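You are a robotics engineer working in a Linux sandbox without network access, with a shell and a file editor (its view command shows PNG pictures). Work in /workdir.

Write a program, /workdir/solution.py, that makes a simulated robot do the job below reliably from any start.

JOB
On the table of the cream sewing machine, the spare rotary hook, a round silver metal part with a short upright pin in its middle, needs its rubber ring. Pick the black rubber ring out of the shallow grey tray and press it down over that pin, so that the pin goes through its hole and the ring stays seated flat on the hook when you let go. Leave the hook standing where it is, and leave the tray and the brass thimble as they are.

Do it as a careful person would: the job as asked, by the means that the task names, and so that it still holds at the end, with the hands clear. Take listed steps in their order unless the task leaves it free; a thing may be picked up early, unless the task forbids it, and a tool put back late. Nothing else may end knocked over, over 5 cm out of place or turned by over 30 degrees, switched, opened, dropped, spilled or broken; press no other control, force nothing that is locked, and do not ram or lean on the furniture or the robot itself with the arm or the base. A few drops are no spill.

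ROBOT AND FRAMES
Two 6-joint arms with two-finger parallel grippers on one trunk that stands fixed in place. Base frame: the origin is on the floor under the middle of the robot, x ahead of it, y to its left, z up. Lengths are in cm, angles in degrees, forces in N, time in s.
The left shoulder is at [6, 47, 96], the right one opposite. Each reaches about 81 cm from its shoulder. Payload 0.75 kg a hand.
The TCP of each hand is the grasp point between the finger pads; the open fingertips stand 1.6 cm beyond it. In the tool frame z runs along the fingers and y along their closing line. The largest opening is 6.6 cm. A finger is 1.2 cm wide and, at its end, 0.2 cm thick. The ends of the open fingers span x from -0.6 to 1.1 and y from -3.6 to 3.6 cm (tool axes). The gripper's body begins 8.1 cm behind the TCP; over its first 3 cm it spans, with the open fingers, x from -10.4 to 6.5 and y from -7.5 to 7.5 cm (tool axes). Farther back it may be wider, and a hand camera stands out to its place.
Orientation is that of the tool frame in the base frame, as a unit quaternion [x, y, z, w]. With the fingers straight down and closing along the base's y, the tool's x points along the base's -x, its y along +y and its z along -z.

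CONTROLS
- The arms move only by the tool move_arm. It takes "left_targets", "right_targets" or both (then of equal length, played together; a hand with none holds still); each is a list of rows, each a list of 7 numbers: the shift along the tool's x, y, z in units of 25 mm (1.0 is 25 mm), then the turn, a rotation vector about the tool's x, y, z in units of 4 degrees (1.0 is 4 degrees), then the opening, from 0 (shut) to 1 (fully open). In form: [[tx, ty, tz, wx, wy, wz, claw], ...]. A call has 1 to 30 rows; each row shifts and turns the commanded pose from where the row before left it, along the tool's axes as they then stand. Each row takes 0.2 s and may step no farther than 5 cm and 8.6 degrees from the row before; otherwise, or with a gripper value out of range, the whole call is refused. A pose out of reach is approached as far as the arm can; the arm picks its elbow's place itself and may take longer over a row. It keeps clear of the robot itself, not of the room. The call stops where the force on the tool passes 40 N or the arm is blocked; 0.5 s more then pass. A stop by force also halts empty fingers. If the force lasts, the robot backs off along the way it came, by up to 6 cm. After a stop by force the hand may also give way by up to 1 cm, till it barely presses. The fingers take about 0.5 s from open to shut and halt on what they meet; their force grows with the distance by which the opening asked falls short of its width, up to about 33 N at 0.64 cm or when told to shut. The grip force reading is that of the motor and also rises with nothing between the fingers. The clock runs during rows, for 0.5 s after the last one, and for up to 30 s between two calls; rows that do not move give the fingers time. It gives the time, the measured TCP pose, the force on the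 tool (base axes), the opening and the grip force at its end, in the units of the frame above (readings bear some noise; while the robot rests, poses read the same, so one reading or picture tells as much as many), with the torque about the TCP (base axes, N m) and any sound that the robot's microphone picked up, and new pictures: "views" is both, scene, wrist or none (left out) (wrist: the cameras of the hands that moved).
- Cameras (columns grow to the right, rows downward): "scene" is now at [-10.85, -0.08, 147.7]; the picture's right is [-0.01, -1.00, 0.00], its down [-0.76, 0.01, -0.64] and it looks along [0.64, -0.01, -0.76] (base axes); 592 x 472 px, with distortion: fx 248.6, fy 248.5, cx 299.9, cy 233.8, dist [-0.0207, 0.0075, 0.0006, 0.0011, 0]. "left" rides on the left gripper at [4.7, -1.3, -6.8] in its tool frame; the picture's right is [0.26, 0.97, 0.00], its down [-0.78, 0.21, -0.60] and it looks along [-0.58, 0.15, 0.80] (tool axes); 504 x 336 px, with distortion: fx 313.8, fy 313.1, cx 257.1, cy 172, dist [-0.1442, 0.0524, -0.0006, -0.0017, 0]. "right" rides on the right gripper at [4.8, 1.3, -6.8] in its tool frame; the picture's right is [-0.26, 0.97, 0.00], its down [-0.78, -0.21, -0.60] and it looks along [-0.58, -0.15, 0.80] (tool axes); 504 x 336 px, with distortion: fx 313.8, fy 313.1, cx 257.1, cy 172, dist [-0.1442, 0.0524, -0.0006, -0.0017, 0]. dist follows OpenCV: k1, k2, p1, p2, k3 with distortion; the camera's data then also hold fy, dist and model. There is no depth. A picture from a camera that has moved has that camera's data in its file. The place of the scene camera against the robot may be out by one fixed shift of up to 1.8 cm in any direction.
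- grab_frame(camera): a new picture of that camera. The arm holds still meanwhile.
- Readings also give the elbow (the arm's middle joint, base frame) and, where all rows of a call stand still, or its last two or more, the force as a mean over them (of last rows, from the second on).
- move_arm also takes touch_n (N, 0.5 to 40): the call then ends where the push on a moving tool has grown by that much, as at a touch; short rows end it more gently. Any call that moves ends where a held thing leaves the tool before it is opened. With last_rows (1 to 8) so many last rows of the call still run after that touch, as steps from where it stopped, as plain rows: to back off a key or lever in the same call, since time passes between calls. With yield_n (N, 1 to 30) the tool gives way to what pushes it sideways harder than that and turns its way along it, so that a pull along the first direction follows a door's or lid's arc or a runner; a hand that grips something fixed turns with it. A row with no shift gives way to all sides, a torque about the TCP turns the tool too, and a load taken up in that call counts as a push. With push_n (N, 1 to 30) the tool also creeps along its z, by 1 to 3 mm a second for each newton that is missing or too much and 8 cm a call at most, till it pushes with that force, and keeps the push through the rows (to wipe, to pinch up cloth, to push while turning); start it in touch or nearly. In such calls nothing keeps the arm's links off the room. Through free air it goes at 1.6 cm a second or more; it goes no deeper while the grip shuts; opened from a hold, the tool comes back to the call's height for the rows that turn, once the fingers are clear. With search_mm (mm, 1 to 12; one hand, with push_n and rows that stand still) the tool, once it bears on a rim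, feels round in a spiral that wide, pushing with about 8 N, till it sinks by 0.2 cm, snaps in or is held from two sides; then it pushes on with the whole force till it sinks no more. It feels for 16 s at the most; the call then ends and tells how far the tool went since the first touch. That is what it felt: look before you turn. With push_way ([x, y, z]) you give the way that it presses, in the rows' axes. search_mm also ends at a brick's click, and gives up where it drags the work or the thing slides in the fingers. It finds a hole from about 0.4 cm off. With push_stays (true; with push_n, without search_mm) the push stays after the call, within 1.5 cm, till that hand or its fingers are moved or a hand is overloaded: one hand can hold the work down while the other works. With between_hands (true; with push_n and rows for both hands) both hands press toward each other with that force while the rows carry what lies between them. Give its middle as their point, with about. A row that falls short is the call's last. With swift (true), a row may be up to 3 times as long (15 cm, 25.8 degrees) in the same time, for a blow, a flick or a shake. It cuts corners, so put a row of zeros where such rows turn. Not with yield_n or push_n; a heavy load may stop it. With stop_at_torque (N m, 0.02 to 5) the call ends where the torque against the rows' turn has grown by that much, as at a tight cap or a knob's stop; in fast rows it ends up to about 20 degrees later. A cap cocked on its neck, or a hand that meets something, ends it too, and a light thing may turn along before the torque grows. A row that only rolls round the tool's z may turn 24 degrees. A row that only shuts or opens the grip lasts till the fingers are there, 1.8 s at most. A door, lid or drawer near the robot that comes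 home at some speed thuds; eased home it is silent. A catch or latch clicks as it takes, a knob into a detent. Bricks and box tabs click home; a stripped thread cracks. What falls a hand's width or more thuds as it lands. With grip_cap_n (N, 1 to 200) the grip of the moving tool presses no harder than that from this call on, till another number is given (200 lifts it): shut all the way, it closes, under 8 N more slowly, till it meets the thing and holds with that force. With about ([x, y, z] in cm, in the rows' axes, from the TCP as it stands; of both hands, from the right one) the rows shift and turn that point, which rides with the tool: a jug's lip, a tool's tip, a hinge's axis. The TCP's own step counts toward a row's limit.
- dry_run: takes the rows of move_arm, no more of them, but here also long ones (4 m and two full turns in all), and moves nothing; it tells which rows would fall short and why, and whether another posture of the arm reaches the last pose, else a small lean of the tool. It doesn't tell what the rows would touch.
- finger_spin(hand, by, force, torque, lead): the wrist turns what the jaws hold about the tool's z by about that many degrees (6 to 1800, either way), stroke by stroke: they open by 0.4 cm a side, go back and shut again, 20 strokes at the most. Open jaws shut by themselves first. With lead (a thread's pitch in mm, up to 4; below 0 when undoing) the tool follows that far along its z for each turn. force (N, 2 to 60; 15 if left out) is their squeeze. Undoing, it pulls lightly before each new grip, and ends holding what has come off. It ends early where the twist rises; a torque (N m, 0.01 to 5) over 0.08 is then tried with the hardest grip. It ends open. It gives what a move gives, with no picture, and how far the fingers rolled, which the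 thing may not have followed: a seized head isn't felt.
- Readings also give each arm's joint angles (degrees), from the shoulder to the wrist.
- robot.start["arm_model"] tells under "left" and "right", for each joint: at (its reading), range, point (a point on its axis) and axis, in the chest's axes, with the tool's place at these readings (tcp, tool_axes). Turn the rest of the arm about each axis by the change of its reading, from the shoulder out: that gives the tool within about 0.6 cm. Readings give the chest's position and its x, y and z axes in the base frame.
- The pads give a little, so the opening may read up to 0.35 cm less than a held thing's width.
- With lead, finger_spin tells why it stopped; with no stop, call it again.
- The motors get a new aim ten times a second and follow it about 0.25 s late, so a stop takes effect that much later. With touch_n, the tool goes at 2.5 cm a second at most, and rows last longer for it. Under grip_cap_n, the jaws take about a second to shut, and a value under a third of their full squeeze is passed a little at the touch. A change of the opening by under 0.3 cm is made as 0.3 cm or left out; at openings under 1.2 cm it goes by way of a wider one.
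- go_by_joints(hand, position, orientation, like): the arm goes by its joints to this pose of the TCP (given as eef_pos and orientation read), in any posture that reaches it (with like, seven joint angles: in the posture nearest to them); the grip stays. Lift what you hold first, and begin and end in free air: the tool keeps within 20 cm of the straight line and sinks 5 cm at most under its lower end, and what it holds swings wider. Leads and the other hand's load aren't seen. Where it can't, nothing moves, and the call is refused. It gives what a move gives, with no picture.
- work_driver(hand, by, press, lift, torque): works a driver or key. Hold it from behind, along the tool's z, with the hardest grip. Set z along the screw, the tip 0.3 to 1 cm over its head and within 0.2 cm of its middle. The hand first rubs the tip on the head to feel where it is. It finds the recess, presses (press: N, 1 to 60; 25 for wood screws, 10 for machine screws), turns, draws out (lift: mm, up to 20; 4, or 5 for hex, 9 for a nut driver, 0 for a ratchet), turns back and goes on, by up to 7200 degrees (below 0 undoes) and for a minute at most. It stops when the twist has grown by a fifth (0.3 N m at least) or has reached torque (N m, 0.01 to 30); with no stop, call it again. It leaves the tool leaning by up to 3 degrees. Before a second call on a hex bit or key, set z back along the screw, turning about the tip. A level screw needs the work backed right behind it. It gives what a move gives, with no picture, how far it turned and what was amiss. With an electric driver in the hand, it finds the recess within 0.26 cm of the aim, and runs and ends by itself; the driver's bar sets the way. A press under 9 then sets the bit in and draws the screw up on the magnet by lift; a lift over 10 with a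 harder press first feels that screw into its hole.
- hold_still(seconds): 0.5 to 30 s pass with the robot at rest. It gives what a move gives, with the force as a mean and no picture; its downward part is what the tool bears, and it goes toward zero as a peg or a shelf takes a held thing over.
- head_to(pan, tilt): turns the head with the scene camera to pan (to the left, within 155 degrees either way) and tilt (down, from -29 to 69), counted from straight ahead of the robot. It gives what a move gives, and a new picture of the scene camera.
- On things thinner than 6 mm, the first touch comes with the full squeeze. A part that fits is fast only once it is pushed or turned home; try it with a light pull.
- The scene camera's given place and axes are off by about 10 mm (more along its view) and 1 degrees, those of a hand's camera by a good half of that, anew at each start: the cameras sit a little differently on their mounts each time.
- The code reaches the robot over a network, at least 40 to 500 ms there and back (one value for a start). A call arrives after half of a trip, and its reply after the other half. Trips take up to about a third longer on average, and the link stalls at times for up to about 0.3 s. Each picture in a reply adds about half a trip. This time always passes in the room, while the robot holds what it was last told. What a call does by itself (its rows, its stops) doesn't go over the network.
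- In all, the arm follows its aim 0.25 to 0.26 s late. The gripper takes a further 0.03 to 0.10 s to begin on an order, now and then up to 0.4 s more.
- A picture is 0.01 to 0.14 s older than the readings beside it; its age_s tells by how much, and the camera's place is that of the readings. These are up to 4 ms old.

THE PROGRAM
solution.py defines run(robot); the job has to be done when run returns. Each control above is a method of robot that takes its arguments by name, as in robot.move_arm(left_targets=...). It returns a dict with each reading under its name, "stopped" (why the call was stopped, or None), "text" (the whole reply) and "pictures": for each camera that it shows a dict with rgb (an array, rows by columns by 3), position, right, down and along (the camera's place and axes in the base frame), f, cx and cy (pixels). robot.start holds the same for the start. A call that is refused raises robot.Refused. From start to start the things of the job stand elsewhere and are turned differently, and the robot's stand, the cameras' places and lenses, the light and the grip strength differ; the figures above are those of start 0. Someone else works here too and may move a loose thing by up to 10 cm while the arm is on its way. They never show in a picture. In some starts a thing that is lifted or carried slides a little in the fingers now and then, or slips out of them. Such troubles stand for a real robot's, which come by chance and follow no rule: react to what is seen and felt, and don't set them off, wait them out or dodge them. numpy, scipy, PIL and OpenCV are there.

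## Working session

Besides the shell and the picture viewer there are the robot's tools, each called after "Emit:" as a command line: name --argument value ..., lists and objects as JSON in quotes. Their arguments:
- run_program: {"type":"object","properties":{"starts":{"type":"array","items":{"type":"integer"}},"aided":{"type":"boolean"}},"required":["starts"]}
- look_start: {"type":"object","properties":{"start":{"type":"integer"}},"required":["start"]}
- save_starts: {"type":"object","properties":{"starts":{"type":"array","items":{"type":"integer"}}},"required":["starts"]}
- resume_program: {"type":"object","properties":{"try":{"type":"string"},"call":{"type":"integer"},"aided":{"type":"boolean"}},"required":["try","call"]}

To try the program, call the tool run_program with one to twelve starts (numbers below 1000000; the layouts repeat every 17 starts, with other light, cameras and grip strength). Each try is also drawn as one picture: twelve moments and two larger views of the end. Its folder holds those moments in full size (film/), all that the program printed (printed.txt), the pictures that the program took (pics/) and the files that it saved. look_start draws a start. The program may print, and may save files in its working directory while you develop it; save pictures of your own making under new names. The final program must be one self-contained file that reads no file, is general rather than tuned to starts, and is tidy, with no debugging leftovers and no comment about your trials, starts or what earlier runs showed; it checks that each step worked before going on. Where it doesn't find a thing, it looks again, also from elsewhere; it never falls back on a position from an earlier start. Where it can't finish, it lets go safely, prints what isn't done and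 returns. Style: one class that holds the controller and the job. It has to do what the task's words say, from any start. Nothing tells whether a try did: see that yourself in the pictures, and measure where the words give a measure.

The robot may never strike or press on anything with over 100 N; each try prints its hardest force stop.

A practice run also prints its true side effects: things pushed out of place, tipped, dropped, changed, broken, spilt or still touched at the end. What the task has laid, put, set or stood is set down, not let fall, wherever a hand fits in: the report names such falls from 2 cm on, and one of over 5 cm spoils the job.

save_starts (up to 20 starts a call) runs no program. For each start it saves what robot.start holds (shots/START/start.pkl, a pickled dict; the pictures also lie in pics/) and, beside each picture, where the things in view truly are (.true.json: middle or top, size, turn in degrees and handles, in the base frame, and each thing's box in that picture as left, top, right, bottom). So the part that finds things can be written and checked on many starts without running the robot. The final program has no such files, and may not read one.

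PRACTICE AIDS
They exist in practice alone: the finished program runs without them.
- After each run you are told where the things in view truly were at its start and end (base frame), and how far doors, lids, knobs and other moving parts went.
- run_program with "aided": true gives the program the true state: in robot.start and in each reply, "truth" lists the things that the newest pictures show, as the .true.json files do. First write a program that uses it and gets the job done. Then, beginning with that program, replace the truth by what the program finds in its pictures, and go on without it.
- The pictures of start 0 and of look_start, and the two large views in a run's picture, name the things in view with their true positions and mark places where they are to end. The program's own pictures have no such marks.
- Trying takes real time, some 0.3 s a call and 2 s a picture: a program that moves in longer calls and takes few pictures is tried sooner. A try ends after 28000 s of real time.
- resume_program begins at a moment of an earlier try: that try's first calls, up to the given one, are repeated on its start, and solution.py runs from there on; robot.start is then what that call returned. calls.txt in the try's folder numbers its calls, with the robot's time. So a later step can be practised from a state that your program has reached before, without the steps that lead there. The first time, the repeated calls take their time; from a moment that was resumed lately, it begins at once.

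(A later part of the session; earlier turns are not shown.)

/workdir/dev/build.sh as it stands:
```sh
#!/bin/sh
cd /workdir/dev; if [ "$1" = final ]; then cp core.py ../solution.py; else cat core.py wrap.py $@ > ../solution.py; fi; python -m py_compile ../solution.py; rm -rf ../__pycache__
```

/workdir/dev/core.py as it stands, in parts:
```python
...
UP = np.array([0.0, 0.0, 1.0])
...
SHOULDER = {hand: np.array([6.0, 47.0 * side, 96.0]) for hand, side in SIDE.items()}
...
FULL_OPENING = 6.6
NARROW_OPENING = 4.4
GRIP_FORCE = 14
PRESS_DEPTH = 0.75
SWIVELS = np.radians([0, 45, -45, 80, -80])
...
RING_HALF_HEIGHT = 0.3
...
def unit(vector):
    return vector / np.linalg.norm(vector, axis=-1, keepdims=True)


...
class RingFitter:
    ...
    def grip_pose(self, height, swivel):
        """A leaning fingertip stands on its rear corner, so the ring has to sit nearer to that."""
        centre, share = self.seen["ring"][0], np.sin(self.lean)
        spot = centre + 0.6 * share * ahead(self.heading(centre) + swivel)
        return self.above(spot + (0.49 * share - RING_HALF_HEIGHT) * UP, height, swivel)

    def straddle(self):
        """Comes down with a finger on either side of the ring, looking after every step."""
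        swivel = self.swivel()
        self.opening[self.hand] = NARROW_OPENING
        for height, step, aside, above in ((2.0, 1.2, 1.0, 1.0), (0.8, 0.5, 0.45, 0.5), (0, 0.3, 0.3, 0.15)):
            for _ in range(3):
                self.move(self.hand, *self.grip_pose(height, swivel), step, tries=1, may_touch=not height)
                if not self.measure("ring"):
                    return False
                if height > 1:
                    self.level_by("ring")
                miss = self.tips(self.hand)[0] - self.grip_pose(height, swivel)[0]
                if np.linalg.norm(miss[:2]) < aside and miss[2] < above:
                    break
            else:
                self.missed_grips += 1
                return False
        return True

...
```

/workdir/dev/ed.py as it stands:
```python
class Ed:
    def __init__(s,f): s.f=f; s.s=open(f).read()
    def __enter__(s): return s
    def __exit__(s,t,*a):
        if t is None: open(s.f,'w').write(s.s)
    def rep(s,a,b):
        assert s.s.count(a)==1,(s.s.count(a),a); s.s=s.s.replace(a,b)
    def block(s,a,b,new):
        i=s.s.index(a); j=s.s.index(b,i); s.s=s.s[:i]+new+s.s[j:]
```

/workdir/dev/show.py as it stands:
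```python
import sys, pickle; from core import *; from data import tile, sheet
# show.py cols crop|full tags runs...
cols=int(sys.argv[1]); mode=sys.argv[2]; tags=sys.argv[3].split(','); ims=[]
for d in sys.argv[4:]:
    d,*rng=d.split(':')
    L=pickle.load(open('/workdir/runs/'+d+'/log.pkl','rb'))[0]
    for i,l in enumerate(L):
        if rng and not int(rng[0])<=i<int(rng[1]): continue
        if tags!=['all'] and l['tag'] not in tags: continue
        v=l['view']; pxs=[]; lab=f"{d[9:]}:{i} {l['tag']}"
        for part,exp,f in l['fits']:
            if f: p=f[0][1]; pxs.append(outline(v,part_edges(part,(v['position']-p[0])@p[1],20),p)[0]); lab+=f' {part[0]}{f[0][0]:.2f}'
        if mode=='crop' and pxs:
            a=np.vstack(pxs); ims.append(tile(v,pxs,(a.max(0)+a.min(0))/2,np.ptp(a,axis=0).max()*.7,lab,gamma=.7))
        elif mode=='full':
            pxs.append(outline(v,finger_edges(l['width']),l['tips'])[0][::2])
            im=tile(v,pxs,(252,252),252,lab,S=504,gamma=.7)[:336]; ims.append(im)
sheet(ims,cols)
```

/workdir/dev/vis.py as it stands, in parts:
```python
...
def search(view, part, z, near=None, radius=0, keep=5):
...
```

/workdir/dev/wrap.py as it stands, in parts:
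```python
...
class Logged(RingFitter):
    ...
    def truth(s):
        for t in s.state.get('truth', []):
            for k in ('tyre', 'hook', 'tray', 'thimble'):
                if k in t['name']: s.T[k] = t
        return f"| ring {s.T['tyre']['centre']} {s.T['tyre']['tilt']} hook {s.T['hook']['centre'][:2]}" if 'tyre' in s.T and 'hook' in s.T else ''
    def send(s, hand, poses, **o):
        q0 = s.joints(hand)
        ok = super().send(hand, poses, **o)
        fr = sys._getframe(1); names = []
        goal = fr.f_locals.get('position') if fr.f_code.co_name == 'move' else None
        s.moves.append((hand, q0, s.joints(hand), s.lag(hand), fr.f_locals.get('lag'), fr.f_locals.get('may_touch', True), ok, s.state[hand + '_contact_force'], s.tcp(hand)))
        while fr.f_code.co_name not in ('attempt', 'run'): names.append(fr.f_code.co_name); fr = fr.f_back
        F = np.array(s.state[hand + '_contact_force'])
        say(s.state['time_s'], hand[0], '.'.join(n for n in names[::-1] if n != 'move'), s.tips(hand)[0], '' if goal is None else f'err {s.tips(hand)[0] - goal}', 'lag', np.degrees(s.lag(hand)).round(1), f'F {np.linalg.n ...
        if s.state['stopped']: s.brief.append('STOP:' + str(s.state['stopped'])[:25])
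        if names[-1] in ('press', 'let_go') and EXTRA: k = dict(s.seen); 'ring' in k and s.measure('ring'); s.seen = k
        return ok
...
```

```bash
cd /workdir/dev && cat > e3.py <<'E'
from ed import Ed
with Ed('core.py') as e:
    e.rep('NARROW_OPENING = 4.4','NARROW_OPENING = 4.2')
    e.rep('(0.49 * share - RING_HALF_HEIGHT) * UP','(0.49 * share + FLOOR_GAP - RING_HALF_HEIGHT) * UP')
    e.rep('GRIP_FORCE = 14\n','FLOOR_GAP = 0.03\nGRIP_FORCE = 14\n')
    e.rep('(0, 0.3, 0.3, 0.15)','(0, 0.3, 0.33, 0.12)')
with Ed('wrap.py') as e:
    e.rep('''hook {s.T['hook']['centre'][:2]}"''','''hook {s.T['hook']['centre'][:2]} tray {s.T.get('tray', {}).get('centre', [])[:2]}"''')
    e.rep("str(s.state['stopped'])[:25]","names[-1] + '.' + names[0 + (len(names) > 2)] + ':' + str(s.state['stopped']).split(': ')[-1][:30]")
E
python e3.py && ./build.sh
```

```text
(no output)
```

Emit:
run_program --starts '[11,12,14,15,16,17,22,101,102,103,104,105]' --aided true

```text
start 11: the program ran to its end; ended at 150 s after 90 calls; force stops 0; side effects: none; picture: runs/017_start11/film.png
truly, at the start (base frame, cm): new winder tyre middle [50.9, 5.0, 73.7], turned -90.0 degrees; new rotary hook middle [42.5, 2.7, 74.4], turned -159.0 degrees; label tray middle [50.9, 5.0, 73.5], turned 0.0 degrees; coverstitch machine foot lifter middle [69.9, 3.7, 92.2], turned to 70.0 degrees (shut 0.0, open 70.0); new thimble middle [43.9, -11.0, 74.0], turned -90.0 degrees; coverstitch machine presser foot middle [72.0, -3.5, 86.3], slid to 1.2 (shut 0.0, open 1.2); coverstitch machine needle bar middle [72.0, -5.0, 88.6], slid to 0.0 (shut 0.0, open 2.4)
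truly, at the end (base frame, cm): new winder tyre middle [42.8, 2.5, 74.9], turned -98.0 degrees; new rotary hook middle [42.9, 2.5, 74.4], turned -159.0 degrees; new thimble middle [43.9, -11.0, 74.0], turned -90.0 degrees; label tray middle [50.9, 5.0, 73.5], turned 0.0 degrees
truly, parts that move: coverstitch machine foot lifter turns from 0 (shut) to 70 (open) degrees: 70 at the start, 70 to 70 on the way, 70 at the end; coverstitch machine presser foot slides from 0 (shut) to 12 (open) mm: 12 at the start, 12 to 12 on the way, 12 at the end; coverstitch machine needle bar slides from 0 (shut) to 24 (open) mm: 0 at the start, 0 to 0 on the way, 0 at the end; coverstitch machine feed dog slides from -6 (shut) to 6 (open) mm: 0 at the start, 0 to 0 on the way, 0 at the end; coverstitch machine first tension knob turns from 0 (shut) to 180 (open) degrees: 90 at the start, 90 to 90 on the way, 90 at the end; coverstitch machine looper cover turns from 0 (shut) to 85 (open) degrees: 0 at the start, 0 to 0 on the way, 0 at the end; coverstitch machine second tension knob turns from 0 (shut) to 180 (open) degrees: 90 at the start, 90 to 90 on the way, 90 at the end
Done: the ring is seated on the hook.
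left mount 0.99 28 Fmax 29 [the ring is not seen to lie flat on the hook] [None]

start 12: the program ran to its end; ended at 118 s after 60 calls; force stops 0; side effects: none; picture: runs/017_start12/film.png
truly, at the start (base frame, cm): new winder tyre middle [53.0, -5.0, 73.7], turned -90.0 degrees; new rotary hook middle [31.5, -2.9, 74.4], turned -100.0 degrees; new thimble middle [46.0, -21.0, 74.0], turned -90.0 degrees; coverstitch machine needle bar middle [67.0, -15.0, 88.6], slid to 0.0 (shut 0.0, open 2.4); coverstitch machine presser foot middle [67.0, -13.5, 86.3], slid to 1.2 (shut 0.0, open 1.2); coverstitch machine foot lifter middle [64.9, -6.3, 92.2], turned to 70.0 degrees (shut 0.0, open 70.0); coverstitch machine feed dog middle [67.0, -14.9, 81.6], slid to 0.0 (shut -0.6, open 0.6); coverstitch machine first tension knob middle [76.0, -19.1, 100.5], turned to 90.0 degrees (shut 0.0, open 180.0); label tray middle [53.0, -5.0, 73.5], turned 0.0 degrees; coverstitch machine looper cover middle [79.0, -22.2, 77.2], turned to 0.0 degrees (shut 0.0, open 85.0)
truly, at the end (base frame, cm): new winder tyre middle [31.7, -2.6, 74.9], turned -71.0 degrees; new rotary hook middle [31.6, -2.6, 74.4], turned -100.0 degrees; new thimble middle [46.0, -21.0, 74.0], turned -90.0 degrees; coverstitch machine presser foot middle [67.0, -13.5, 86.3], slid to 1.2 (shut 0.0, open 1.2); label tray middle [53.0, -5.0, 73.5], turned 0.0 degrees; coverstitch machine foot lifter middle [64.9, -6.3, 92.2], turned to 70.0 degrees (shut 0.0, open 70.0)
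truly, parts that move: coverstitch machine needle bar slides from 0 (shut) to 24 (open) mm: 0 at the start, 0 to 0 on the way, 0 at the end; coverstitch machine presser foot slides from 0 (shut) to 12 (open) mm: 12 at the start, 12 to 12 on the way, 12 at the end; coverstitch machine foot lifter turns from 0 (shut) to 70 (open) degrees: 70 at the start, 70 to 70 on the way, 70 at the end; coverstitch machine feed dog slides from -6 (shut) to 6 (open) mm: 0 at the start, 0 to 0 on the way, 0 at the end; coverstitch machine first tension knob turns from 0 (shut) to 180 (open) degrees: 90 at the start, 90 to 90 on the way, 90 at the end; coverstitch machine looper cover turns from 0 (shut) to 85 (open) degrees: 0 at the start, 0 to 0 on the way, 0 at the end; coverstitch machine stitch dial turns from 0 (shut) to 140 (open) degrees: 70 at the start, 70 to 70 on the way, 70 at the end
Done: the ring is seated on the hook.
right mount 0.97 20 Fmax 29 [None]

start 14: the program ran to its end; ended at 163 s after 90 calls; force stops 0; side effects: none; picture: runs/017_start14/film.png
truly, at the start (base frame, cm): new winder tyre middle [49.0, -3.5, 73.7], turned -90.0 degrees; new rotary hook middle [39.9, -0.7, 74.4], turned 24.0 degrees; new thimble middle [42.0, -19.5, 74.0], turned -90.0 degrees; label tray middle [49.0, -3.5, 73.5], turned 0.0 degrees; coverstitch machine foot lifter middle [64.9, -1.3, 92.2], turned to 70.0 degrees (shut 0.0, open 70.0); coverstitch machine needle bar middle [67.0, -10.0, 88.6], slid to 0.0 (shut 0.0, open 2.4); coverstitch machine presser foot middle [67.0, -8.5, 86.3], slid to 1.2 (shut 0.0, open 1.2); coverstitch machine first tension knob middle [76.0, -14.1, 100.5], turned to 90.0 degrees (shut 0.0, open 180.0)
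truly, at the end (base frame, cm): new winder tyre middle [40.2, -0.5, 74.9], turned -81.0 degrees; new rotary hook middle [40.1, -0.5, 74.4], turned 24.0 degrees; new thimble middle [42.0, -19.5, 74.0], turned -90.0 degrees; label tray middle [49.0, -3.3, 73.5], turned 0.0 degrees
truly, parts that move: coverstitch machine foot lifter turns from 0 (shut) to 70 (open) degrees: 70 at the start, 70 to 70 on the way, 70 at the end; coverstitch machine needle bar slides from 0 (shut) to 24 (open) mm: 0 at the start, 0 to 0 on the way, 0 at the end; coverstitch machine presser foot slides from 0 (shut) to 12 (open) mm: 12 at the start, 12 to 12 on the way, 12 at the end; coverstitch machine first tension knob turns from 0 (shut) to 180 (open) degrees: 90 at the start, 90 to 90 on the way, 90 at the end; coverstitch machine feed dog slides from -6 (shut) to 6 (open) mm: 0 at the start, 0 to 0 on the way, 0 at the end; coverstitch machine looper cover turns from 0 (shut) to 85 (open) degrees: 0 at the start, 0 to 0 on the way, 0 at the end
Done: the ring is seated on the hook.
right mount 0.91 15 Fmax 31 LOST:carry:ring [the ring could not be brought over the pin] [None]

start 15: the program ran to its end; ended at 95 s after 56 calls; force stops 0; side effects: none; picture: runs/017_start15/film.png
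truly, at the start (base frame, cm): new winder tyre middle [44.0, 13.8, 73.7], turned -90.0 degrees; new rotary hook middle [30.4, 4.1, 74.4], turned 80.0 degrees; new thimble middle [37.0, -2.2, 74.0], turned -90.0 degrees; coverstitch machine foot lifter middle [59.9, -1.3, 92.2], turned to 70.0 degrees (shut 0.0, open 70.0); coverstitch machine needle bar middle [62.0, -10.0, 88.6], slid to 0.0 (shut 0.0, open 2.4); coverstitch machine presser foot middle [62.0, -8.5, 86.3], slid to 1.2 (shut 0.0, open 1.2); label tray middle [44.0, 13.8, 73.5], turned 0.0 degrees; coverstitch machine feed dog middle [62.0, -9.9, 81.6], slid to 0.0 (shut -0.6, open 0.6); coverstitch machine first tension knob middle [71.0, -14.1, 100.5], turned to 90.0 degrees (shut 0.0, open 180.0)
truly, at the end (base frame, cm): new winder tyre middle [30.6, 3.9, 74.9], turned -111.0 degrees; new rotary hook middle [30.5, 4.0, 74.4], turned 79.0 degrees; label tray middle [44.0, 13.8, 73.5], turned 0.0 degrees; new thimble middle [37.0, -2.2, 74.0], turned -90.0 degrees; coverstitch machine presser foot middle [62.0, -8.5, 86.3], slid to 1.2 (shut 0.0, open 1.2); coverstitch machine feed dog middle [62.0, -9.9, 81.6], slid to 0.0 (shut -0.6, open 0.6); coverstitch machine foot lifter middle [59.9, -1.3, 92.2], turned to 70.0 degrees (shut 0.0, open 70.0)
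truly, parts that move: coverstitch machine foot lifter turns from 0 (shut) to 70 (open) degrees: 70 at the start, 70 to 70 on the way, 70 at the end; coverstitch machine needle bar slides from 0 (shut) to 24 (open) mm: 0 at the start, 0 to 0 on the way, 0 at the end; coverstitch machine presser foot slides from 0 (shut) to 12 (open) mm: 12 at the start, 12 to 12 on the way, 12 at the end; coverstitch machine feed dog slides from -6 (shut) to 6 (open) mm: 0 at the start, 0 to 0 on the way, 0 at the end; coverstitch machine first tension knob turns from 0 (shut) to 180 (open) degrees: 90 at the start, 90 to 90 on the way, 90 at the end; coverstitch machine looper cover turns from 0 (shut) to 85 (open) degrees: 0 at the start, 0 to 0 on the way, 0 at the end
Done: the ring is seated on the hook.
left mount 0.96 0 Fmax 22 [None]

start 16: the program ran to its end; ended at 79 s after 49 calls; force stops 0; side effects: none; picture: runs/017_start16/film.png
truly, at the start (base frame, cm): new winder tyre middle [54.0, -5.2, 73.7], turned -90.0 degrees; new rotary hook middle [39.5, -11.5, 74.4], turned 114.0 degrees; new thimble middle [47.0, -21.2, 74.0], turned -90.0 degrees; label tray middle [54.0, -5.2, 73.5], turned 0.0 degrees; coverstitch machine foot lifter middle [69.9, -1.3, 92.2], turned to 70.0 degrees (shut 0.0, open 70.0); coverstitch machine needle bar middle [72.0, -10.0, 88.6], slid to 0.0 (shut 0.0, open 2.4); coverstitch machine presser foot middle [72.0, -8.5, 86.3], slid to 1.2 (shut 0.0, open 1.2); coverstitch machine feed dog middle [72.0, -9.9, 81.6], slid to 0.0 (shut -0.6, open 0.6)
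truly, at the end (base frame, cm): new winder tyre middle [39.9, -11.4, 74.9], turned -85.0 degrees; new rotary hook middle [39.7, -11.4, 74.4], turned 114.0 degrees; new thimble middle [47.0, -21.2, 74.0], turned -90.0 degrees; label tray middle [54.1, -5.2, 73.5], turned 0.0 degrees
truly, parts that move: coverstitch machine foot lifter turns from 0 (shut) to 70 (open) degrees: 70 at the start, 70 to 70 on the way, 70 at the end; coverstitch machine needle bar slides from 0 (shut) to 24 (open) mm: 0 at the start, 0 to 0 on the way, 0 at the end; coverstitch machine presser foot slides from 0 (shut) to 12 (open) mm: 12 at the start, 12 to 12 on the way, 12 at the end; coverstitch machine feed dog slides from -6 (shut) to 6 (open) mm: 0 at the start, 0 to 0 on the way, 0 at the end; coverstitch machine first tension knob turns from 0 (shut) to 180 (open) degrees: 90 at the start, 90 to 90 on the way, 90 at the end; coverstitch machine looper cover turns from 0 (shut) to 85 (open) degrees: 0 at the start, 0 to 0 on the way, 0 at the end; coverstitch machine second tension knob turns from 0 (shut) to 180 (open) degrees: 90 at the start, 90 to 90 on the way, 90 at the end
Done: the ring is seated on the hook.
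right mount 0.99 20 Fmax 32 [None]

start 17: the program ran to its end; ended at 91 s after 49 calls; force stops 0; side effects: none; picture: runs/017_start17/film.png
truly, at the start (base frame, cm): new winder tyre middle [49.0, -7.7, 73.7], turned -90.0 degrees; new rotary hook middle [30.6, -14.9, 74.4], turned -157.0 degrees; coverstitch machine foot lifter middle [64.9, -1.3, 92.2], turned to 70.0 degrees (shut 0.0, open 70.0); new thimble middle [42.0, -23.7, 74.0], turned -90.0 degrees; label tray middle [49.0, -7.7, 73.5], turned 0.0 degrees; coverstitch machine needle bar middle [67.0, -10.0, 88.6], slid to 0.0 (shut 0.0, open 2.4); coverstitch machine presser foot middle [67.0, -8.5, 86.3], slid to 1.2 (shut 0.0, open 1.2); coverstitch machine first tension knob middle [76.0, -14.1, 100.5], turned to 90.0 degrees (shut 0.0, open 180.0); coverstitch machine feed dog middle [67.0, -9.9, 81.6], slid to 0.0 (shut -0.6, open 0.6)
truly, at the end (base frame, cm): new winder tyre middle [30.8, -14.7, 74.9], turned -80.0 degrees; new rotary hook middle [30.8, -14.7, 74.4], turned -157.0 degrees; new thimble middle [42.0, -23.7, 74.0], turned -90.0 degrees; label tray middle [49.0, -7.7, 73.5], turned 0.0 degrees
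truly, parts that move: coverstitch machine foot lifter turns from 0 (shut) to 70 (open) degrees: 70 at the start, 70 to 70 on the way, 70 at the end; coverstitch machine needle bar slides from 0 (shut) to 24 (open) mm: 0 at the start, 0 to 0 on the way, 0 at the end; coverstitch machine presser foot slides from 0 (shut) to 12 (open) mm: 12 at the start, 12 to 12 on the way, 12 at the end; coverstitch machine first tension knob turns from 0 (shut) to 180 (open) degrees: 90 at the start, 90 to 90 on the way, 90 at the end; coverstitch machine feed dog slides from -6 (shut) to 6 (open) mm: 0 at the start, 0 to 0 on the way, 0 at the end; coverstitch machine looper cover turns from 0 (shut) to 85 (open) degrees: 0 at the start, 0 to 0 on the way, 0 at the end
Done: the ring is seated on the hook.
right mount 0.95 7 Fmax 26 [None]

start 22: the program ran to its end; ended at 121 s after 60 calls; force stops 0; side effects: none; picture: runs/017_start22/film.png
truly, at the start (base frame, cm): new winder tyre middle [49.0, 9.3, 73.7], turned -90.0 degrees; new rotary hook middle [31.3, -1.1, 74.4], turned 51.0 degrees; new thimble middle [42.0, -6.7, 74.0], turned -90.0 degrees; label tray middle [49.0, 9.3, 73.5], turned 0.0 degrees; coverstitch machine foot lifter middle [64.9, -6.3, 92.2], turned to 70.0 degrees (shut 0.0, open 70.0); coverstitch machine needle bar middle [67.0, -15.0, 88.6], slid to 0.0 (shut 0.0, open 2.4); coverstitch machine presser foot middle [67.0, -13.5, 86.3], slid to 1.2 (shut 0.0, open 1.2); coverstitch machine feed dog middle [67.0, -14.9, 81.6], slid to 0.0 (shut -0.6, open 0.6)
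truly, at the end (base frame, cm): new winder tyre middle [31.7, -1.8, 74.9], turned -112.0 degrees; new rotary hook middle [31.6, -1.6, 74.4], turned 49.0 degrees; new thimble middle [42.0, -6.7, 74.0], turned -90.0 degrees; label tray middle [49.0, 9.3, 73.5], turned 0.0 degrees; coverstitch machine presser foot middle [67.0, -13.5, 86.3], slid to 1.2 (shut 0.0, open 1.2); coverstitch machine foot lifter middle [64.9, -6.3, 92.2], turned to 70.0 degrees (shut 0.0, open 70.0)
truly, parts that move: coverstitch machine foot lifter turns from 0 (shut) to 70 (open) degrees: 70 at the start, 70 to 70 on the way, 70 at the end; coverstitch machine needle bar slides from 0 (shut) to 24 (open) mm: 0 at the start, 0 to 0 on the way, 0 at the end; coverstitch machine presser foot slides from 0 (shut) to 12 (open) mm: 12 at the start, 12 to 12 on the way, 12 at the end; coverstitch machine feed dog slides from -6 (shut) to 6 (open) mm: 0 at the start, 0 to 0 on the way, 0 at the end
Done: the ring is seated on the hook.
left mount 0.95 29 Fmax 25 [None]

start 101: the program ran to its end; ended at 100 s after 50 calls; force stops 0; side effects: none; picture: runs/017_start101/film.png
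truly, at the start (base frame, cm): new winder tyre middle [54.0, -5.2, 73.7], turned -90.0 degrees; new rotary hook middle [39.5, -11.5, 74.4], turned 114.0 degrees; label tray middle [54.0, -5.2, 73.5], turned 0.0 degrees; new thimble middle [47.0, -21.2, 74.0], turned -90.0 degrees; coverstitch machine foot lifter middle [69.9, -1.3, 92.2], turned to 70.0 degrees (shut 0.0, open 70.0); coverstitch machine needle bar middle [72.0, -10.0, 88.6], slid to 0.0 (shut 0.0, open 2.4); coverstitch machine presser foot middle [72.0, -8.5, 86.3], slid to 1.2 (shut 0.0, open 1.2); coverstitch machine feed dog middle [72.0, -9.9, 81.6], slid to 0.0 (shut -0.6, open 0.6); coverstitch machine first tension knob middle [81.0, -14.1, 100.5], turned to 90.0 degrees (shut 0.0, open 180.0)
truly, at the end (base frame, cm): new winder tyre middle [39.8, -11.5, 74.9], turned -84.0 degrees; new rotary hook middle [39.8, -11.4, 74.4], turned 115.0 degrees; new thimble middle [47.0, -21.2, 74.0], turned -90.0 degrees; label tray middle [54.0, -5.2, 73.5], turned 0.0 degrees
truly, parts that move: coverstitch machine foot lifter turns from 0 (shut) to 70 (open) degrees: 70 at the start, 70 to 70 on the way, 70 at the end; coverstitch machine needle bar slides from 0 (shut) to 24 (open) mm: 0 at the start, 0 to 0 on the way, 0 at the end; coverstitch machine presser foot slides from 0 (shut) to 12 (open) mm: 12 at the start, 12 to 12 on the way, 12 at the end; coverstitch machine feed dog slides from -6 (shut) to 6 (open) mm: 0 at the start, 0 to 0 on the way, 0 at the end; coverstitch machine first tension knob turns from 0 (shut) to 180 (open) degrees: 90 at the start, 90 to 90 on the way, 90 at the end; coverstitch machine looper cover turns from 0 (shut) to 85 (open) degrees: 0 at the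 start, 0 to 0 on the way, 0 at the end; coverstitch machine second tension knob turns from 0 (shut) to 180 (open) degrees: 90 at the start, 90 to 90 on the way, 90 at the end
Done: the ring is seated on the hook.
right mount 1.00 20 Fmax 31 [None]

start 102: the program ran to its end; ended at 88 s after 49 calls; force stops 0; side effects: none; picture: runs/017_start102/film.png
truly, at the start (base frame, cm): new winder tyre middle [49.0, -7.7, 73.7], turned -90.0 degrees; new rotary hook middle [30.6, -14.9, 74.4], turned -157.0 degrees; new thimble middle [42.0, -23.7, 74.0], turned -90.0 degrees; coverstitch machine foot lifter middle [64.9, -1.3, 92.2], turned to 70.0 degrees (shut 0.0, open 70.0); label tray middle [49.0, -7.7, 73.5], turned 0.0 degrees; coverstitch machine needle bar middle [67.0, -10.0, 88.6], slid to 0.0 (shut 0.0, open 2.4); coverstitch machine presser foot middle [67.0, -8.5, 86.3], slid to 1.2 (shut 0.0, open 1.2); coverstitch machine first tension knob middle [76.0, -14.1, 100.5], turned to 90.0 degrees (shut 0.0, open 180.0)
truly, at the end (base frame, cm): new winder tyre middle [30.8, -14.6, 74.9], turned -80.0 degrees; new rotary hook middle [30.8, -14.7, 74.4], turned -157.0 degrees; new thimble middle [42.0, -23.7, 74.0], turned -90.0 degrees; label tray middle [49.0, -7.7, 73.5], turned 0.0 degrees
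truly, parts that move: coverstitch machine foot lifter turns from 0 (shut) to 70 (open) degrees: 70 at the start, 70 to 70 on the way, 70 at the end; coverstitch machine needle bar slides from 0 (shut) to 24 (open) mm: 0 at the start, 0 to 0 on the way, 0 at the end; coverstitch machine presser foot slides from 0 (shut) to 12 (open) mm: 12 at the start, 12 to 12 on the way, 12 at the end; coverstitch machine first tension knob turns from 0 (shut) to 180 (open) degrees: 90 at the start, 90 to 90 on the way, 90 at the end; coverstitch machine feed dog slides from -6 (shut) to 6 (open) mm: 0 at the start, 0 to 0 on the way, 0 at the end; coverstitch machine looper cover turns from 0 (shut) to 85 (open) degrees: 0 at the start, 0 to 0 on the way, 0 at the end; coverstitch machine second tension knob turns from 0 (shut) to 180 (open) degrees: 90 at the start, 90 to 90 on the way, 90 at the end
Done: the ring is seated on the hook.
right mount 0.94 7 Fmax 25 LOST:inspect:hook [None]

start 103: the program ran to its end; ended at 73 s after 45 calls; force stops 0; side effects: none; picture: runs/017_start103/film.png
truly, at the start (base frame, cm): new winder tyre middle [39.0, 5.0, 73.7], turned -90.0 degrees; new rotary hook middle [28.5, 17.0, 74.4], turned 95.0 degrees; new thimble middle [32.0, -11.0, 74.0], turned -90.0 degrees; label tray middle [39.0, 5.0, 73.5], turned 0.0 degrees; coverstitch machine feed dog middle [62.0, -4.9, 81.6], slid to 0.0 (shut -0.6, open 0.6); coverstitch machine first tension knob middle [71.0, -9.1, 100.5], turned to 90.0 degrees (shut 0.0, open 180.0)
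truly, at the end (base frame, cm): new winder tyre middle [28.7, 16.9, 74.9], turned -91.0 degrees; new rotary hook middle [28.5, 17.0, 74.4], turned 95.0 degrees; new thimble middle [32.0, -11.0, 74.0], turned -90.0 degrees; label tray middle [39.0, 5.0, 73.5], turned 0.0 degrees; coverstitch machine foot lifter middle [59.9, 3.7, 92.2], turned to 70.0 degrees (shut 0.0, open 70.0)
truly, parts that move: coverstitch machine feed dog slides from -6 (shut) to 6 (open) mm: 0 at the start, 0 to 0 on the way, 0 at the end; coverstitch machine first tension knob turns from 0 (shut) to 180 (open) degrees: 90 at the start, 90 to 90 on the way, 90 at the end; coverstitch machine second tension knob turns from 0 (shut) to 180 (open) degrees: 90 at the start, 90 to 90 on the way, 90 at the end; coverstitch machine foot lifter turns from 0 (shut) to 70 (open) degrees: 70 at the start, 70 to 70 on the way, 70 at the end
Done: the ring is seated on the hook.
left mount 1.00 0 Fmax 23 [None]

start 104: the program ran to its end; ended at 76 s after 45 calls; force stops 0; side effects: none; picture: runs/017_start104/film.png
truly, at the start (base frame, cm): new winder tyre middle [49.0, 11.4, 73.7], turned -90.0 degrees; new rotary hook middle [39.7, 20.7, 74.4], turned -158.0 degrees; label tray middle [49.0, 11.4, 73.5], turned 0.0 degrees
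truly, at the end (base frame, cm): new winder tyre middle [39.9, 20.6, 74.9], turned -93.0 degrees; new rotary hook middle [39.8, 20.6, 74.4], turned -159.0 degrees; label tray middle [49.0, 11.4, 73.5], turned 0.0 degrees; new thimble middle [42.0, -4.6, 74.0], turned -90.0 degrees
truly, parts that move: coverstitch machine foot lifter turns from 0 (shut) to 70 (open) degrees: 70 at the start, 70 to 70 on the way, 70 at the end; coverstitch machine presser foot slides from 0 (shut) to 12 (open) mm: 12 at the start, 12 to 12 on the way, 12 at the end; coverstitch machine first tension knob turns from 0 (shut) to 180 (open) degrees: 90 at the start, 90 to 90 on the way, 90 at the end; coverstitch machine looper cover turns from 0 (shut) to 85 (open) degrees: 0 at the start, 0 to 0 on the way, 0 at the end
Done: the ring is seated on the hook.
left mount 0.98 0 Fmax 29 [None]

start 105: the program ran to its end; ended at 81 s after 49 calls; force stops 0; side effects: none; picture: runs/017_start105/film.png
truly, at the start (base frame, cm): new winder tyre middle [44.0, 3.3, 73.7], turned -90.0 degrees; new rotary hook middle [31.2, 14.8, 74.4], turned -137.0 degrees; new thimble middle [37.0, -12.7, 74.0], turned -90.0 degrees; label tray middle [44.0, 3.3, 73.5], turned 0.0 degrees; coverstitch machine foot lifter middle [59.9, -6.3, 92.2], turned to 70.0 degrees (shut 0.0, open 70.0); coverstitch machine needle bar middle [62.0, -15.0, 88.6], slid to 0.0 (shut 0.0, open 2.4); coverstitch machine presser foot middle [62.0, -13.5, 86.3], slid to 1.2 (shut 0.0, open 1.2); coverstitch machine feed dog middle [62.0, -14.9, 81.6], slid to 0.0 (shut -0.6, open 0.6)
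truly, at the end (base frame, cm): new winder tyre middle [31.2, 14.9, 74.9], turned -92.0 degrees; new rotary hook middle [31.3, 14.8, 74.4], turned -138.0 degrees; new thimble middle [37.0, -12.7, 74.0], turned -90.0 degrees; coverstitch machine needle bar middle [62.0, -15.0, 88.6], slid to 0.0 (shut 0.0, open 2.4); coverstitch machine presser foot middle [62.0, -13.5, 86.3], slid to 1.2 (shut 0.0, open 1.2); coverstitch machine foot lifter middle [59.9, -6.3, 92.2], turned to 70.0 degrees (shut 0.0, open 70.0); label tray middle [44.0, 3.3, 73.5], turned 0.0 degrees; coverstitch machine feed dog middle [62.0, -14.9, 81.6], slid to 0.0 (shut -0.6, open 0.6); coverstitch machine first tension knob middle [71.0, -19.1, 100.5], turned to 90.0 degrees (shut 0.0, open 180.0)
truly, parts that move: coverstitch machine foot lifter turns from 0 (shut) to 70 (open) degrees: 70 at the start, 70 to 70 on the way, 70 at the end; coverstitch machine needle bar slides from 0 (shut) to 24 (open) mm: 0 at the start, 0 to 0 on the way, 0 at the end; coverstitch machine presser foot slides from 0 (shut) to 12 (open) mm: 12 at the start, 12 to 12 on the way, 12 at the end; coverstitch machine feed dog slides from -6 (shut) to 6 (open) mm: 0 at the start, 0 to 0 on the way, 0 at the end; coverstitch machine first tension knob turns from 0 (shut) to 180 (open) degrees: 90 at the start, 90 to 90 on the way, 90 at the end
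Done: the ring is seated on the hook.
left mount 0.96 6 Fmax 32 [None]
```

```bash
cd /workdir/dev && cat > tr.sh <<'E'
#!/bin/sh
# tr.sh run from_pattern nlines
grep -m1 -A${3:-30} "$2" /workdir/runs/$1/trace.txt | sed 's/lag \[[^]]*\]//; s/ tray \[.*//; s/thread\.//; s/<genexpr>\.//; s/\.bring//; s/  */ /g; s/(other \([0-9.]*\))/\/\1/' | awk '/^ /{printf " ;%s",$0; next}{printf "\n%s",$0}' | sed 's/; hook \([0-9.]* \/[0-9.]*\) [^;]*/; hook \1/; s/; ring \([0-9.]* \/[0-9.]*\) \[[^]]*\]/; ring \1/'; echo
E
chmod +x tr.sh; ./tr.sh 017_start11 grip.set 42; ./tr.sh 017_start14 grip.set 20; ./tr.sh 017_start22 grip.set 36
```

```text
42.1 l grip.set_jaws [50.93 4.92 73.88] F 11 4 w 3.0 
44.2 l rise [51.01 4.99 76.99] err [ 0.08 0.06 -0.16] F 8 -8 w 3.0 
47.4 l carry [43.3 2.14 77.65] err [ 0.14 -0.1 0.26] F 26 -7 w 3.0 | ring [43.4, 2.5, 77.4] 1 hook [42.5, 2.7] ; ring 0.84 /0.28 [-0.2 -0.5] in hand [ 0.17 -0.03 -0.07] corner 0.14 ; hook 0.86 /0.47; ring-hook [ 0.97 -0.24 2.62] true [ 0.9 -0.2 2.8]
50.6 l carry [42.47 2.39 77.12] err [ 0.15 0. -0.04] F 25 -6 w 3.0 | ring [42.6, 2.7, 76.9] 0 hook [42.5, 2.7] ; ring 0.81 /0.33 [-0.7 -0.2] in hand [ 0.16 -0.03 -0.06] corner 0.16 ; hook 0.83 /0.24; ring-hook [ 0.12 -0.04 2.23] true [0.1 0. 2.3]
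53.3 l carry [42.4 2.23 76.72] err [ 0.06 -0.2 0.08] F 7 5 w 3.0 | ring [42.6, 2.5, 76.5] 0 hook [42.5, 2.7] ; ring 0.84 /0.32 [-0.4 -0.3] in hand [ 0.17 -0.03 -0.07] corner 0.15 ; hook 0.81 /0.50; ring-hook [ 0.06 -0.15 1.89] true [ 0.1 -0.2 1.9]
57.5 l carry [42.32 2.69 75.26] err [-0.02 0.3 0.13] F 6 5 w 3.0 | ring [42.5, 3.0, 75.1] 0 hook [42.5, 2.8] ; ring 0.66 /0.26 [ 0.9 -0.3] ; ring-hook [-0.08 0.34 0.49] true [0. 0.2 0.5] in hand [ 0.22 -0.05 -0.14] corner 0.09
60.0 l press [42.45 2.55 75.03] F 14 12 w 3.0 | ring [42.6, 2.9, 74.9] 0 hook [42.6, 2.7] ; ring 0.72 /0.23 [-0.3 -0.2] ; ring-hook [0.12 0.16 0.22] true [0. 0.2 0.3] in hand [ 0.16 -0.02 -0.09] corner 0.12
62.2 l press [42.4 2.69 75.06] err [-0.05 0.14 -0.05] F 6 -6 w 3.0 | ring [42.5, 3.0, 74.9] 0 hook [42.5, 2.8] ; ring 0.69 /0.30 [-0.1 -0.3] ; ring-hook [-0.01 0.34 0.34] true [0. 0.2 0.3] in hand [ 0.2 -0.06 -0.2 ] corner 0.03
64.3 l press [42.5 2.56 75.25] err [0.05 0.01 0.04] F 8 -6 w 3.0 | ring [42.6, 2.9, 75.1] 0 hook [42.5, 2.9] ; ring 0.59 /0.31 [0.5 0.2] ; ring-hook [0.17 0.17 0.43] true [0.1 0. 0.5] in hand [ 0.16 -0.02 -0.08] corner 0.14
66.8 l let_go.set_jaws [42.53 2.49 75.27] F 9 -8 w 5.2 | ring [42.6, 2.8, 74.9] 0 hook [42.5, 2.9] ; ring 0.70 /0.26 [ 1.7 -1.1] ; ring-hook [0.08 0.23 0.34] true [ 0.1 -0.1 0.3] in hand [ 0.35 -0.04 -0.02] corner 0.24
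69.6 l let_go.rise [42.46 2.51 77.73] err [-0.06 0.01 -0.04] F 9 -9 w 5.2 | ring [42.6, 2.8, 74.9] 0 hook [42.5, 2.9] ; ring 0.77 /0.27 [ 1.8 -0.2] ; ring-hook [0.05 0.24 0.42] true [ 0.1 -0.1 0.3] in hand [ 0.97 -0.02 2.28] corner 2.62
71.9 l seated.look_down_at [41.27 4.25 78.17] err [ 0.04 0.29 -0.17] F 23 -6 w 5.2 | ring [42.6, 2.8, 74.9] 0 hook [42.5, 2.9] ; ring 0.70 /0.00 [-13.7 7.9] ; ring-hook [0.12 0.27 0.28] true [ 0.1 -0.1 0.3]
ATTEMPT the ring is not seen to lie flat on the hook left 15.468863799778168
74.5 l inspect.rise [41.24 4.4 79.77] err [-0.02 0.15 -0.08] F 9 -9 w 5.2 
77.6 l inspect.look_down_at [34.63 11.73 86.84] err [ 0. -0.09 -0.02] F 19 -4 w 6.6 | ring [42.6, 2.8, 74.9] 0 hook [42.5, 2.9] ; hook 0.54 /0.14
81.8 l inspect.look_down_at [41.31 4.03 81.68] err [-0.09 -0.07 0.15] F 24 0 w 6.6 | ring [42.6, 2.8, 74.9] 0 hook [42.5, 2.9] ; hook 0.87 /0.00
84.7 l inspect.look_down_at [41.31 3.49 79.39] err [ 0.01 -0.12 0.24] F 9 6 w 6.6 | ring [42.6, 2.8, 74.9] 0 hook [42.5, 2.9] ; hook 0.90 /0.13

56.5 r grip.set_jaws [49.14 -3.64 73.26] F 25 4 w 2.99 
58.6 r rise [49.27 -3.45 76.9 ] err [0.13 0.19 0.37] F 16 -9 w 2.99 
60.1 r rise [49.03 -3.92 75.98] err [-0.1 -0.28 -0.55] F 18 4 w 2.99 
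61.6 r rise [49.23 -3.81 76.13] err [ 0.1 -0.17 -0.4 ] F 23 -8 w 2.99 
65.1 r carry [40.52 -0.15 76.71] err [0.11 0.02 0.14] F 17 -8 w 2.99 | ring [40.3, 0.0, 77.2] 1 hook [39.9, -0.7] ; ring 0.92 /0.37 [-1.2 0.1] in hand [ 0.28 -0.01 -0.28] corner -0.02 ; hook 0.76 /0.27; ring-hook [0.34 0.74 2.59] true [0.4 0.7 2.6]
68.1 r carry [40.1 -0.85 76.23] err [-0.08 0.03 -0.03] F 24 -7 w 2.99 | ring [39.9, -0.7, 76.7] 1 hook [39.9, -0.7] ; ring 0.83 /0.32 [-0.6 0.2] in hand [ 0.29 -0.01 -0.3 ] corner -0.04 ; hook 0.86 /0.30; ring-hook [0.01 0.04 2.03] true [0. 0. 2.1]
70.6 r carry [40.14 -0.72 76.24] err [0.06 0.18 0.29] F 16 5 w 2.99 | ring [39.9, -0.5, 76.7] 1 hook [39.9, -0.7] ; ring 0.87 /0.14 [-0.3 0.4] in hand [ 0.3 -0. -0.32] corner -0.06 ; hook 0.85 /0.43; ring-hook [0.02 0.18 2.07] true [0. 0.2 2.1]
74.7 r carry [40.27 -0.73 75.02] err [0.15 0.17 0.55] F 7 7 w 2.99 | ring [40.1, -0.5, 75.5] 30 hook [39.9, -0.7] ; ring 0.37 /0.15 [3.6 1.9]
ATTEMPT the ring could not be brought over the pin right 14.099271904912243
77.2 r put_back.rise [40.51 -0.64 77.05] err [0.24 0.09 0.13] F 9 -9 w 2.99 
80.7 r put_back [49.19 -3.65 76.85] err [0.02 0.01 0.17] F 26 4 w 2.99 

83.8 l grip.set_jaws [48.84 8.9 73.67] F 13 5 w 3.0 
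85.8 l rise [49. 8.73 77.28] err [ 0.17 -0.17 0.29] F 9 -8 w 3.0 
91.4 l carry [31.37 -1.99 76.61] err [ 0.02 0.44 -0.53] F 22 2 w 3.0 
92.7 l carry [31.25 -2.35 77.03] err [-0.11 0.07 -0.11] F 15 -2 w 3.0 | ring [31.4, -2.0, 77.1] 1 hook [31.3, -1.1] ; ring 0.81 /0.24 [ 0.7 -1.2] in hand [ 0.32 -0.03 -0.15] corner 0.14 ; hook 0.75 /0.32; ring-hook [ 0.1 -0.87 2.39] true [ 0.1 -0.9 2.5]
95.5 l carry [31.13 -1.66 77.07] err [-0.02 -0.18 0.27] F 25 -5 w 3.0 | ring [31.3, -1.3, 77.1] 0 hook [31.3, -1.1] ; ring 0.80 /0.22 [ 1. -0.6] in hand [ 0.32 -0.03 -0.14] corner 0.15 ; hook 0.79 /0.36; ring-hook [ 0.07 -0.25 2.26] true [ 0. -0.2 2.5]
98.1 l carry [31.16 -1.2 76.25] err [ 0.11 0.21 -0.31] F 4 4 w 3.0 | ring [31.3, -0.9, 76.3] 1 hook [31.3, -1.1] ; ring 0.73 /0.05 [ 1. -1.1] in hand [ 0.32 -0.02 -0.16] corner 0.13 ; hook 0.78 /0.24; ring-hook [0.04 0.2 1.52] true [0. 0.2 1.7]
101.7 l carry [31.36 -1.64 75.59] err [ 0.23 -0.24 0.56] F 21 6 w 3.0 | ring [31.5, -1.3, 75.6] 25 hook [31.3, -1.1] ; ring 0.53 /0.35 [ 10.8 -21.6] ; ring-hook [ 0.27 -0.29 0.74] true [ 0.2 -0.2 1. ] in hand [ 0.28 -0.01 -0.04] corner 0.25
103.6 l press [31.41 -1.8 74.8 ] F 11 8 w 3.0 | ring [31.5, -1.5, 74.9] 0 hook [31.6, -1.6] ; ring 0.73 /0.24 [ 0.8 -0.7] ; ring-hook [ 0.27 -0.4 0.12] true [-0.1 0.1 0.3] in hand [ 0.32 -0.03 -0.21] corner 0.08
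105.4 l press [31.26 -1.53 74.83] err [-0.15 0.27 -0.06] F 9 -8 w 3.0 | ring [31.4, -1.2, 74.9] 0 hook [31.5, -1.3] ; ring 0.72 /0.37 [ 1.3 -0.9] ; ring-hook [ 0.11 -0.11 0.18] true [-0.1 0.1 0.3] in hand [ 0.34 -0.04 -0.24] corner 0.05
107.2 l press [31.55 -2.15 75.34] err [ 0.14 -0.35 0.36] F 7 -6 w 3.0 | ring [31.7, -1.8, 75.4] 1 hook [31.6, -1.6] ; ring 0.80 /0.47 [ 0.7 -0.1] ; ring-hook [ 0.42 -0.75 0.65] true [ 0.1 -0.2 0.8] in hand [ 0.32 -0.03 -0.21] corner 0.08
109.1 l let_go.set_jaws [31.63 -2.22 75.44] F 10 -8 w 5.18 | ring [31.7, -1.8, 74.9] 0 hook [31.6, -1.6] ; ring 0.88 /0.34 [ 0.4 -3.3] ; ring-hook [ 0.41 -0.69 0.19] true [ 0.1 -0.2 0.3] in hand [ 0.53 -0.05 0.34] corner 0.64
111.6 l let_go.rise [31.71 -2.44 78.17] err [ 0.08 -0.22 0.23] F 8 -8 w 5.18 | ring [31.7, -1.8, 74.9] 0 hook [31.6, -1.6] ; ring 0.82 /0.29 [-0.3 -0.2] ; ring-hook [ 0.36 -0.7 0.16] true [ 0.1 -0.2 0.3] in hand [ 1.06 -0.07 3.05] corner 3.39
114.5 l seated.look_down_at [30.14 0.85 78.66] err [0.05 0.08 0.05] F 18 -7 w 5.18 | ring [31.7, -1.8, 74.9] 0 hook [31.6, -1.6] ; ring 0.72 /0.13 [ 0.4 -0.6] ; ring-hook [ 0.41 -0.61 0.08] true [ 0.1 -0.2 0.3]
ATTEMPT None left 29.282654175685256
```

```bash
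cd /workdir/dev && python - <<'E'
import re,glob,numpy as np
from core import *
np.set_printoptions(precision=2,suppress=True,linewidth=200)
rows=[]
for f in sorted(glob.glob('/workdir/runs/01[457]*/trace.txt')):
    L=[l for l in open(f) if not l.startswith(' ')]
    for i,l in enumerate(L):
        if 'thread.carry' in l and 'genexpr' in L[i-1]:
            out=[]
            for m in (L[i-2],L[i-1],l):
                a=re.findall(r'\[([^\]]*)\]',m); p,e,lag=[np.array(x.split(),float) for x in a[:3]]
                h='left' if m.split()[1]=='l' else 'right'; r=unit((p-SHOULDER[h])*[1,1,0]); t=np.cross(UP,r)
                out+=[e@r,e@t,e[2]]
            rows.append(out); print(f.split('/')[-2].ljust(13),np.array(out),lag, re.search(r'ring \[[^\]]*\] (\d+)',l).group(1))
print(np.mean(rows,0),np.std(rows,0))
E
python show.py 6 crop seated,carry 017_start11:0:26 017_start14:0:20 017_start22
```

```text
014_start1    [-0.02  0.08  0.06  0.02 -0.05  0.   -0.12  0.15 -0.09] [ 0.   0.3 -0.1  1.  -0.7 -0.6] 3
014_start10   [ 0.11 -0.06 -0.11 -0.01 -0.04 -0.13 -0.24  0.07 -0.05] [ 0.2  0.4  0.1  0.6 -0.3 -0. ] 0
014_start13   [-0.1   0.19 -0.01 -0.01  0.04 -0.14  0.14  0.02  0.19] [-0.1  0.7  0.2  0.5 -0.3 -0.3] 6
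014_start9    [-0.16 -0.02 -0.06 -0.07 -0.07  0.02 -0.01  0.08 -0.04] [-0.1  0.7 -0.   0.8 -0.2 -0.5] 1
015_start11   [ 0.01 -0.13 -0.03  0.07  0.11  0.05 -0.07  0.1  -0.05] [-0.   1.1 -0.4  0.5  0.  -0.4] 0
015_start12   [-0.17 -0.19 -0.22  0.05  0.02 -0.06  0.05 -0.06  0.25] [ 0.1  1.3  0.   1.2  0.1 -1. ] 11
015_start2    [ 0.04  0.09  0.07  0.02  0.1  -0.01 -0.26  0.01  0.  ] [-0.1  0.5  0.3  0.9 -0.8 -0.7] 8
015_start3    [0.03 0.14 0.1  0.03 0.03 0.04 0.03 0.05 0.  ] [ 0.2  0.5  0.2  0.9  0.  -0.7] 2
015_start4    [-0.04  0.09  0.09  0.04  0.01  0.16 -0.05  0.02 -0.02] [ 0.   0.5  0.1  1.1 -0.3 -0.7] 1
015_start6    [-0.   -0.02  0.01  0.01 -0.12  0.13 -0.11  0.13  0.02] [ 0.   0.6 -0.2  0.  -0.7  0.1] 0
015_start7    [-0.18 -0.   -0.15 -0.06 -0.08  0.02  0.1   0.01  0.01] [ 0.3  0.4 -0.5  0.6 -0.3 -0.3] 1
015_start8    [-0.38 -0.01 -0.1   0.03  0.04  0.06  0.14  0.19 -0.03] [-0.1  0.5 -0.4  1.  -0.4 -0.4] 6
017_start101  [-0.05  0.02 -0.23 -0.08 -0.19 -0.06 -0.16 -0.13 -0.01] [ 0.2  0.5  0.3  0.4 -1.  -0.3] 5
017_start102  [-0.06 -0.01 -0.04  0.14  0.    0.19 -0.06  0.01  0.03] [ 0.   0.8 -0.3  0.9 -0.3 -0.7] 1
017_start103  [ 0.02  0.07  0.11 -0.08 -0.01  0.07 -0.01  0.05  0.01] [ 0.   0.6  0.3  1.4 -0.3 -1.3] 1
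017_start104  [-0.04 -0.01  0.05 -0.11  0.08  0.23 -0.11  0.05  0.05] [ 0.2  0.5 -0.3  0.5 -0.6 -0.3] 5
017_start105  [-0.07  0.07 -0.07 -0.1   0.04 -0.12 -0.15  0.05  0.09] [ 0.1  0.8 -0.2  1.  -0.5 -0.8] 2
017_start11   [ 0.09  0.12 -0.04  0.19 -0.08  0.08 -0.24  0.17  0.13] [-0.   0.6  0.2  0.9 -0.3 -0.7] 0
017_start11   [ 0.2   0.04 -0.09  0.09 -0.03  0.15  0.2   0.01  0.58] [ 0.1  1.1  0.6  0.4 -0.6  0.2] 26
017_start12   [ 0.1  -0.03 -0.05 -0.15 -0.04 -0.11 -0.11 -0.06 -0.04] [ 0.2  0.6 -0.2  0.9 -0.6 -0.4] 1
017_start14   [-0.02  0.08 -0.03  0.18  0.06  0.29  0.23 -0.02  0.55] [-0.2  0.6  0.7  0.2 -0.8  0. ] 30
017_start14   [ 0.13 -0.14  0.03 -0.07 -0.   -0.05 -0.09  0.01 -0.03] [ 0.1  0.5  0.4 -0.  -0.8  0.3] 0
017_start15   [ 0.27  0.01  0.03  0.04  0.01  0.16 -0.03  0.04  0.24] [-0.1  0.6 -0.7  1.   0.  -0.4] 3
017_start16   [ 0.13  0.02  0.08  0.06  0.01  0.31 -0.   -0.1  -0.05] [-0.   0.6  0.4  0.1 -0.2  0.3] 1
017_start17   [ 0.01 -0.06  0.13  0.08 -0.13  0.19 -0.2  -0.02  0.09] [ 0.3  0.9 -0.2  1.  -0.6 -0.3] 1
017_start22   [ 0.15 -0.1   0.27 -0.14  0.19 -0.31  0.32  0.09  0.56] [ 0.   0.7 -0.3  0.8 -0.6 -0.1] 25
[ 0.    0.01 -0.01  0.01 -0.    0.04 -0.03  0.04  0.09] [0.13 0.09 0.11 0.09 0.08 0.14 0.15 0.08 0.19]
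```

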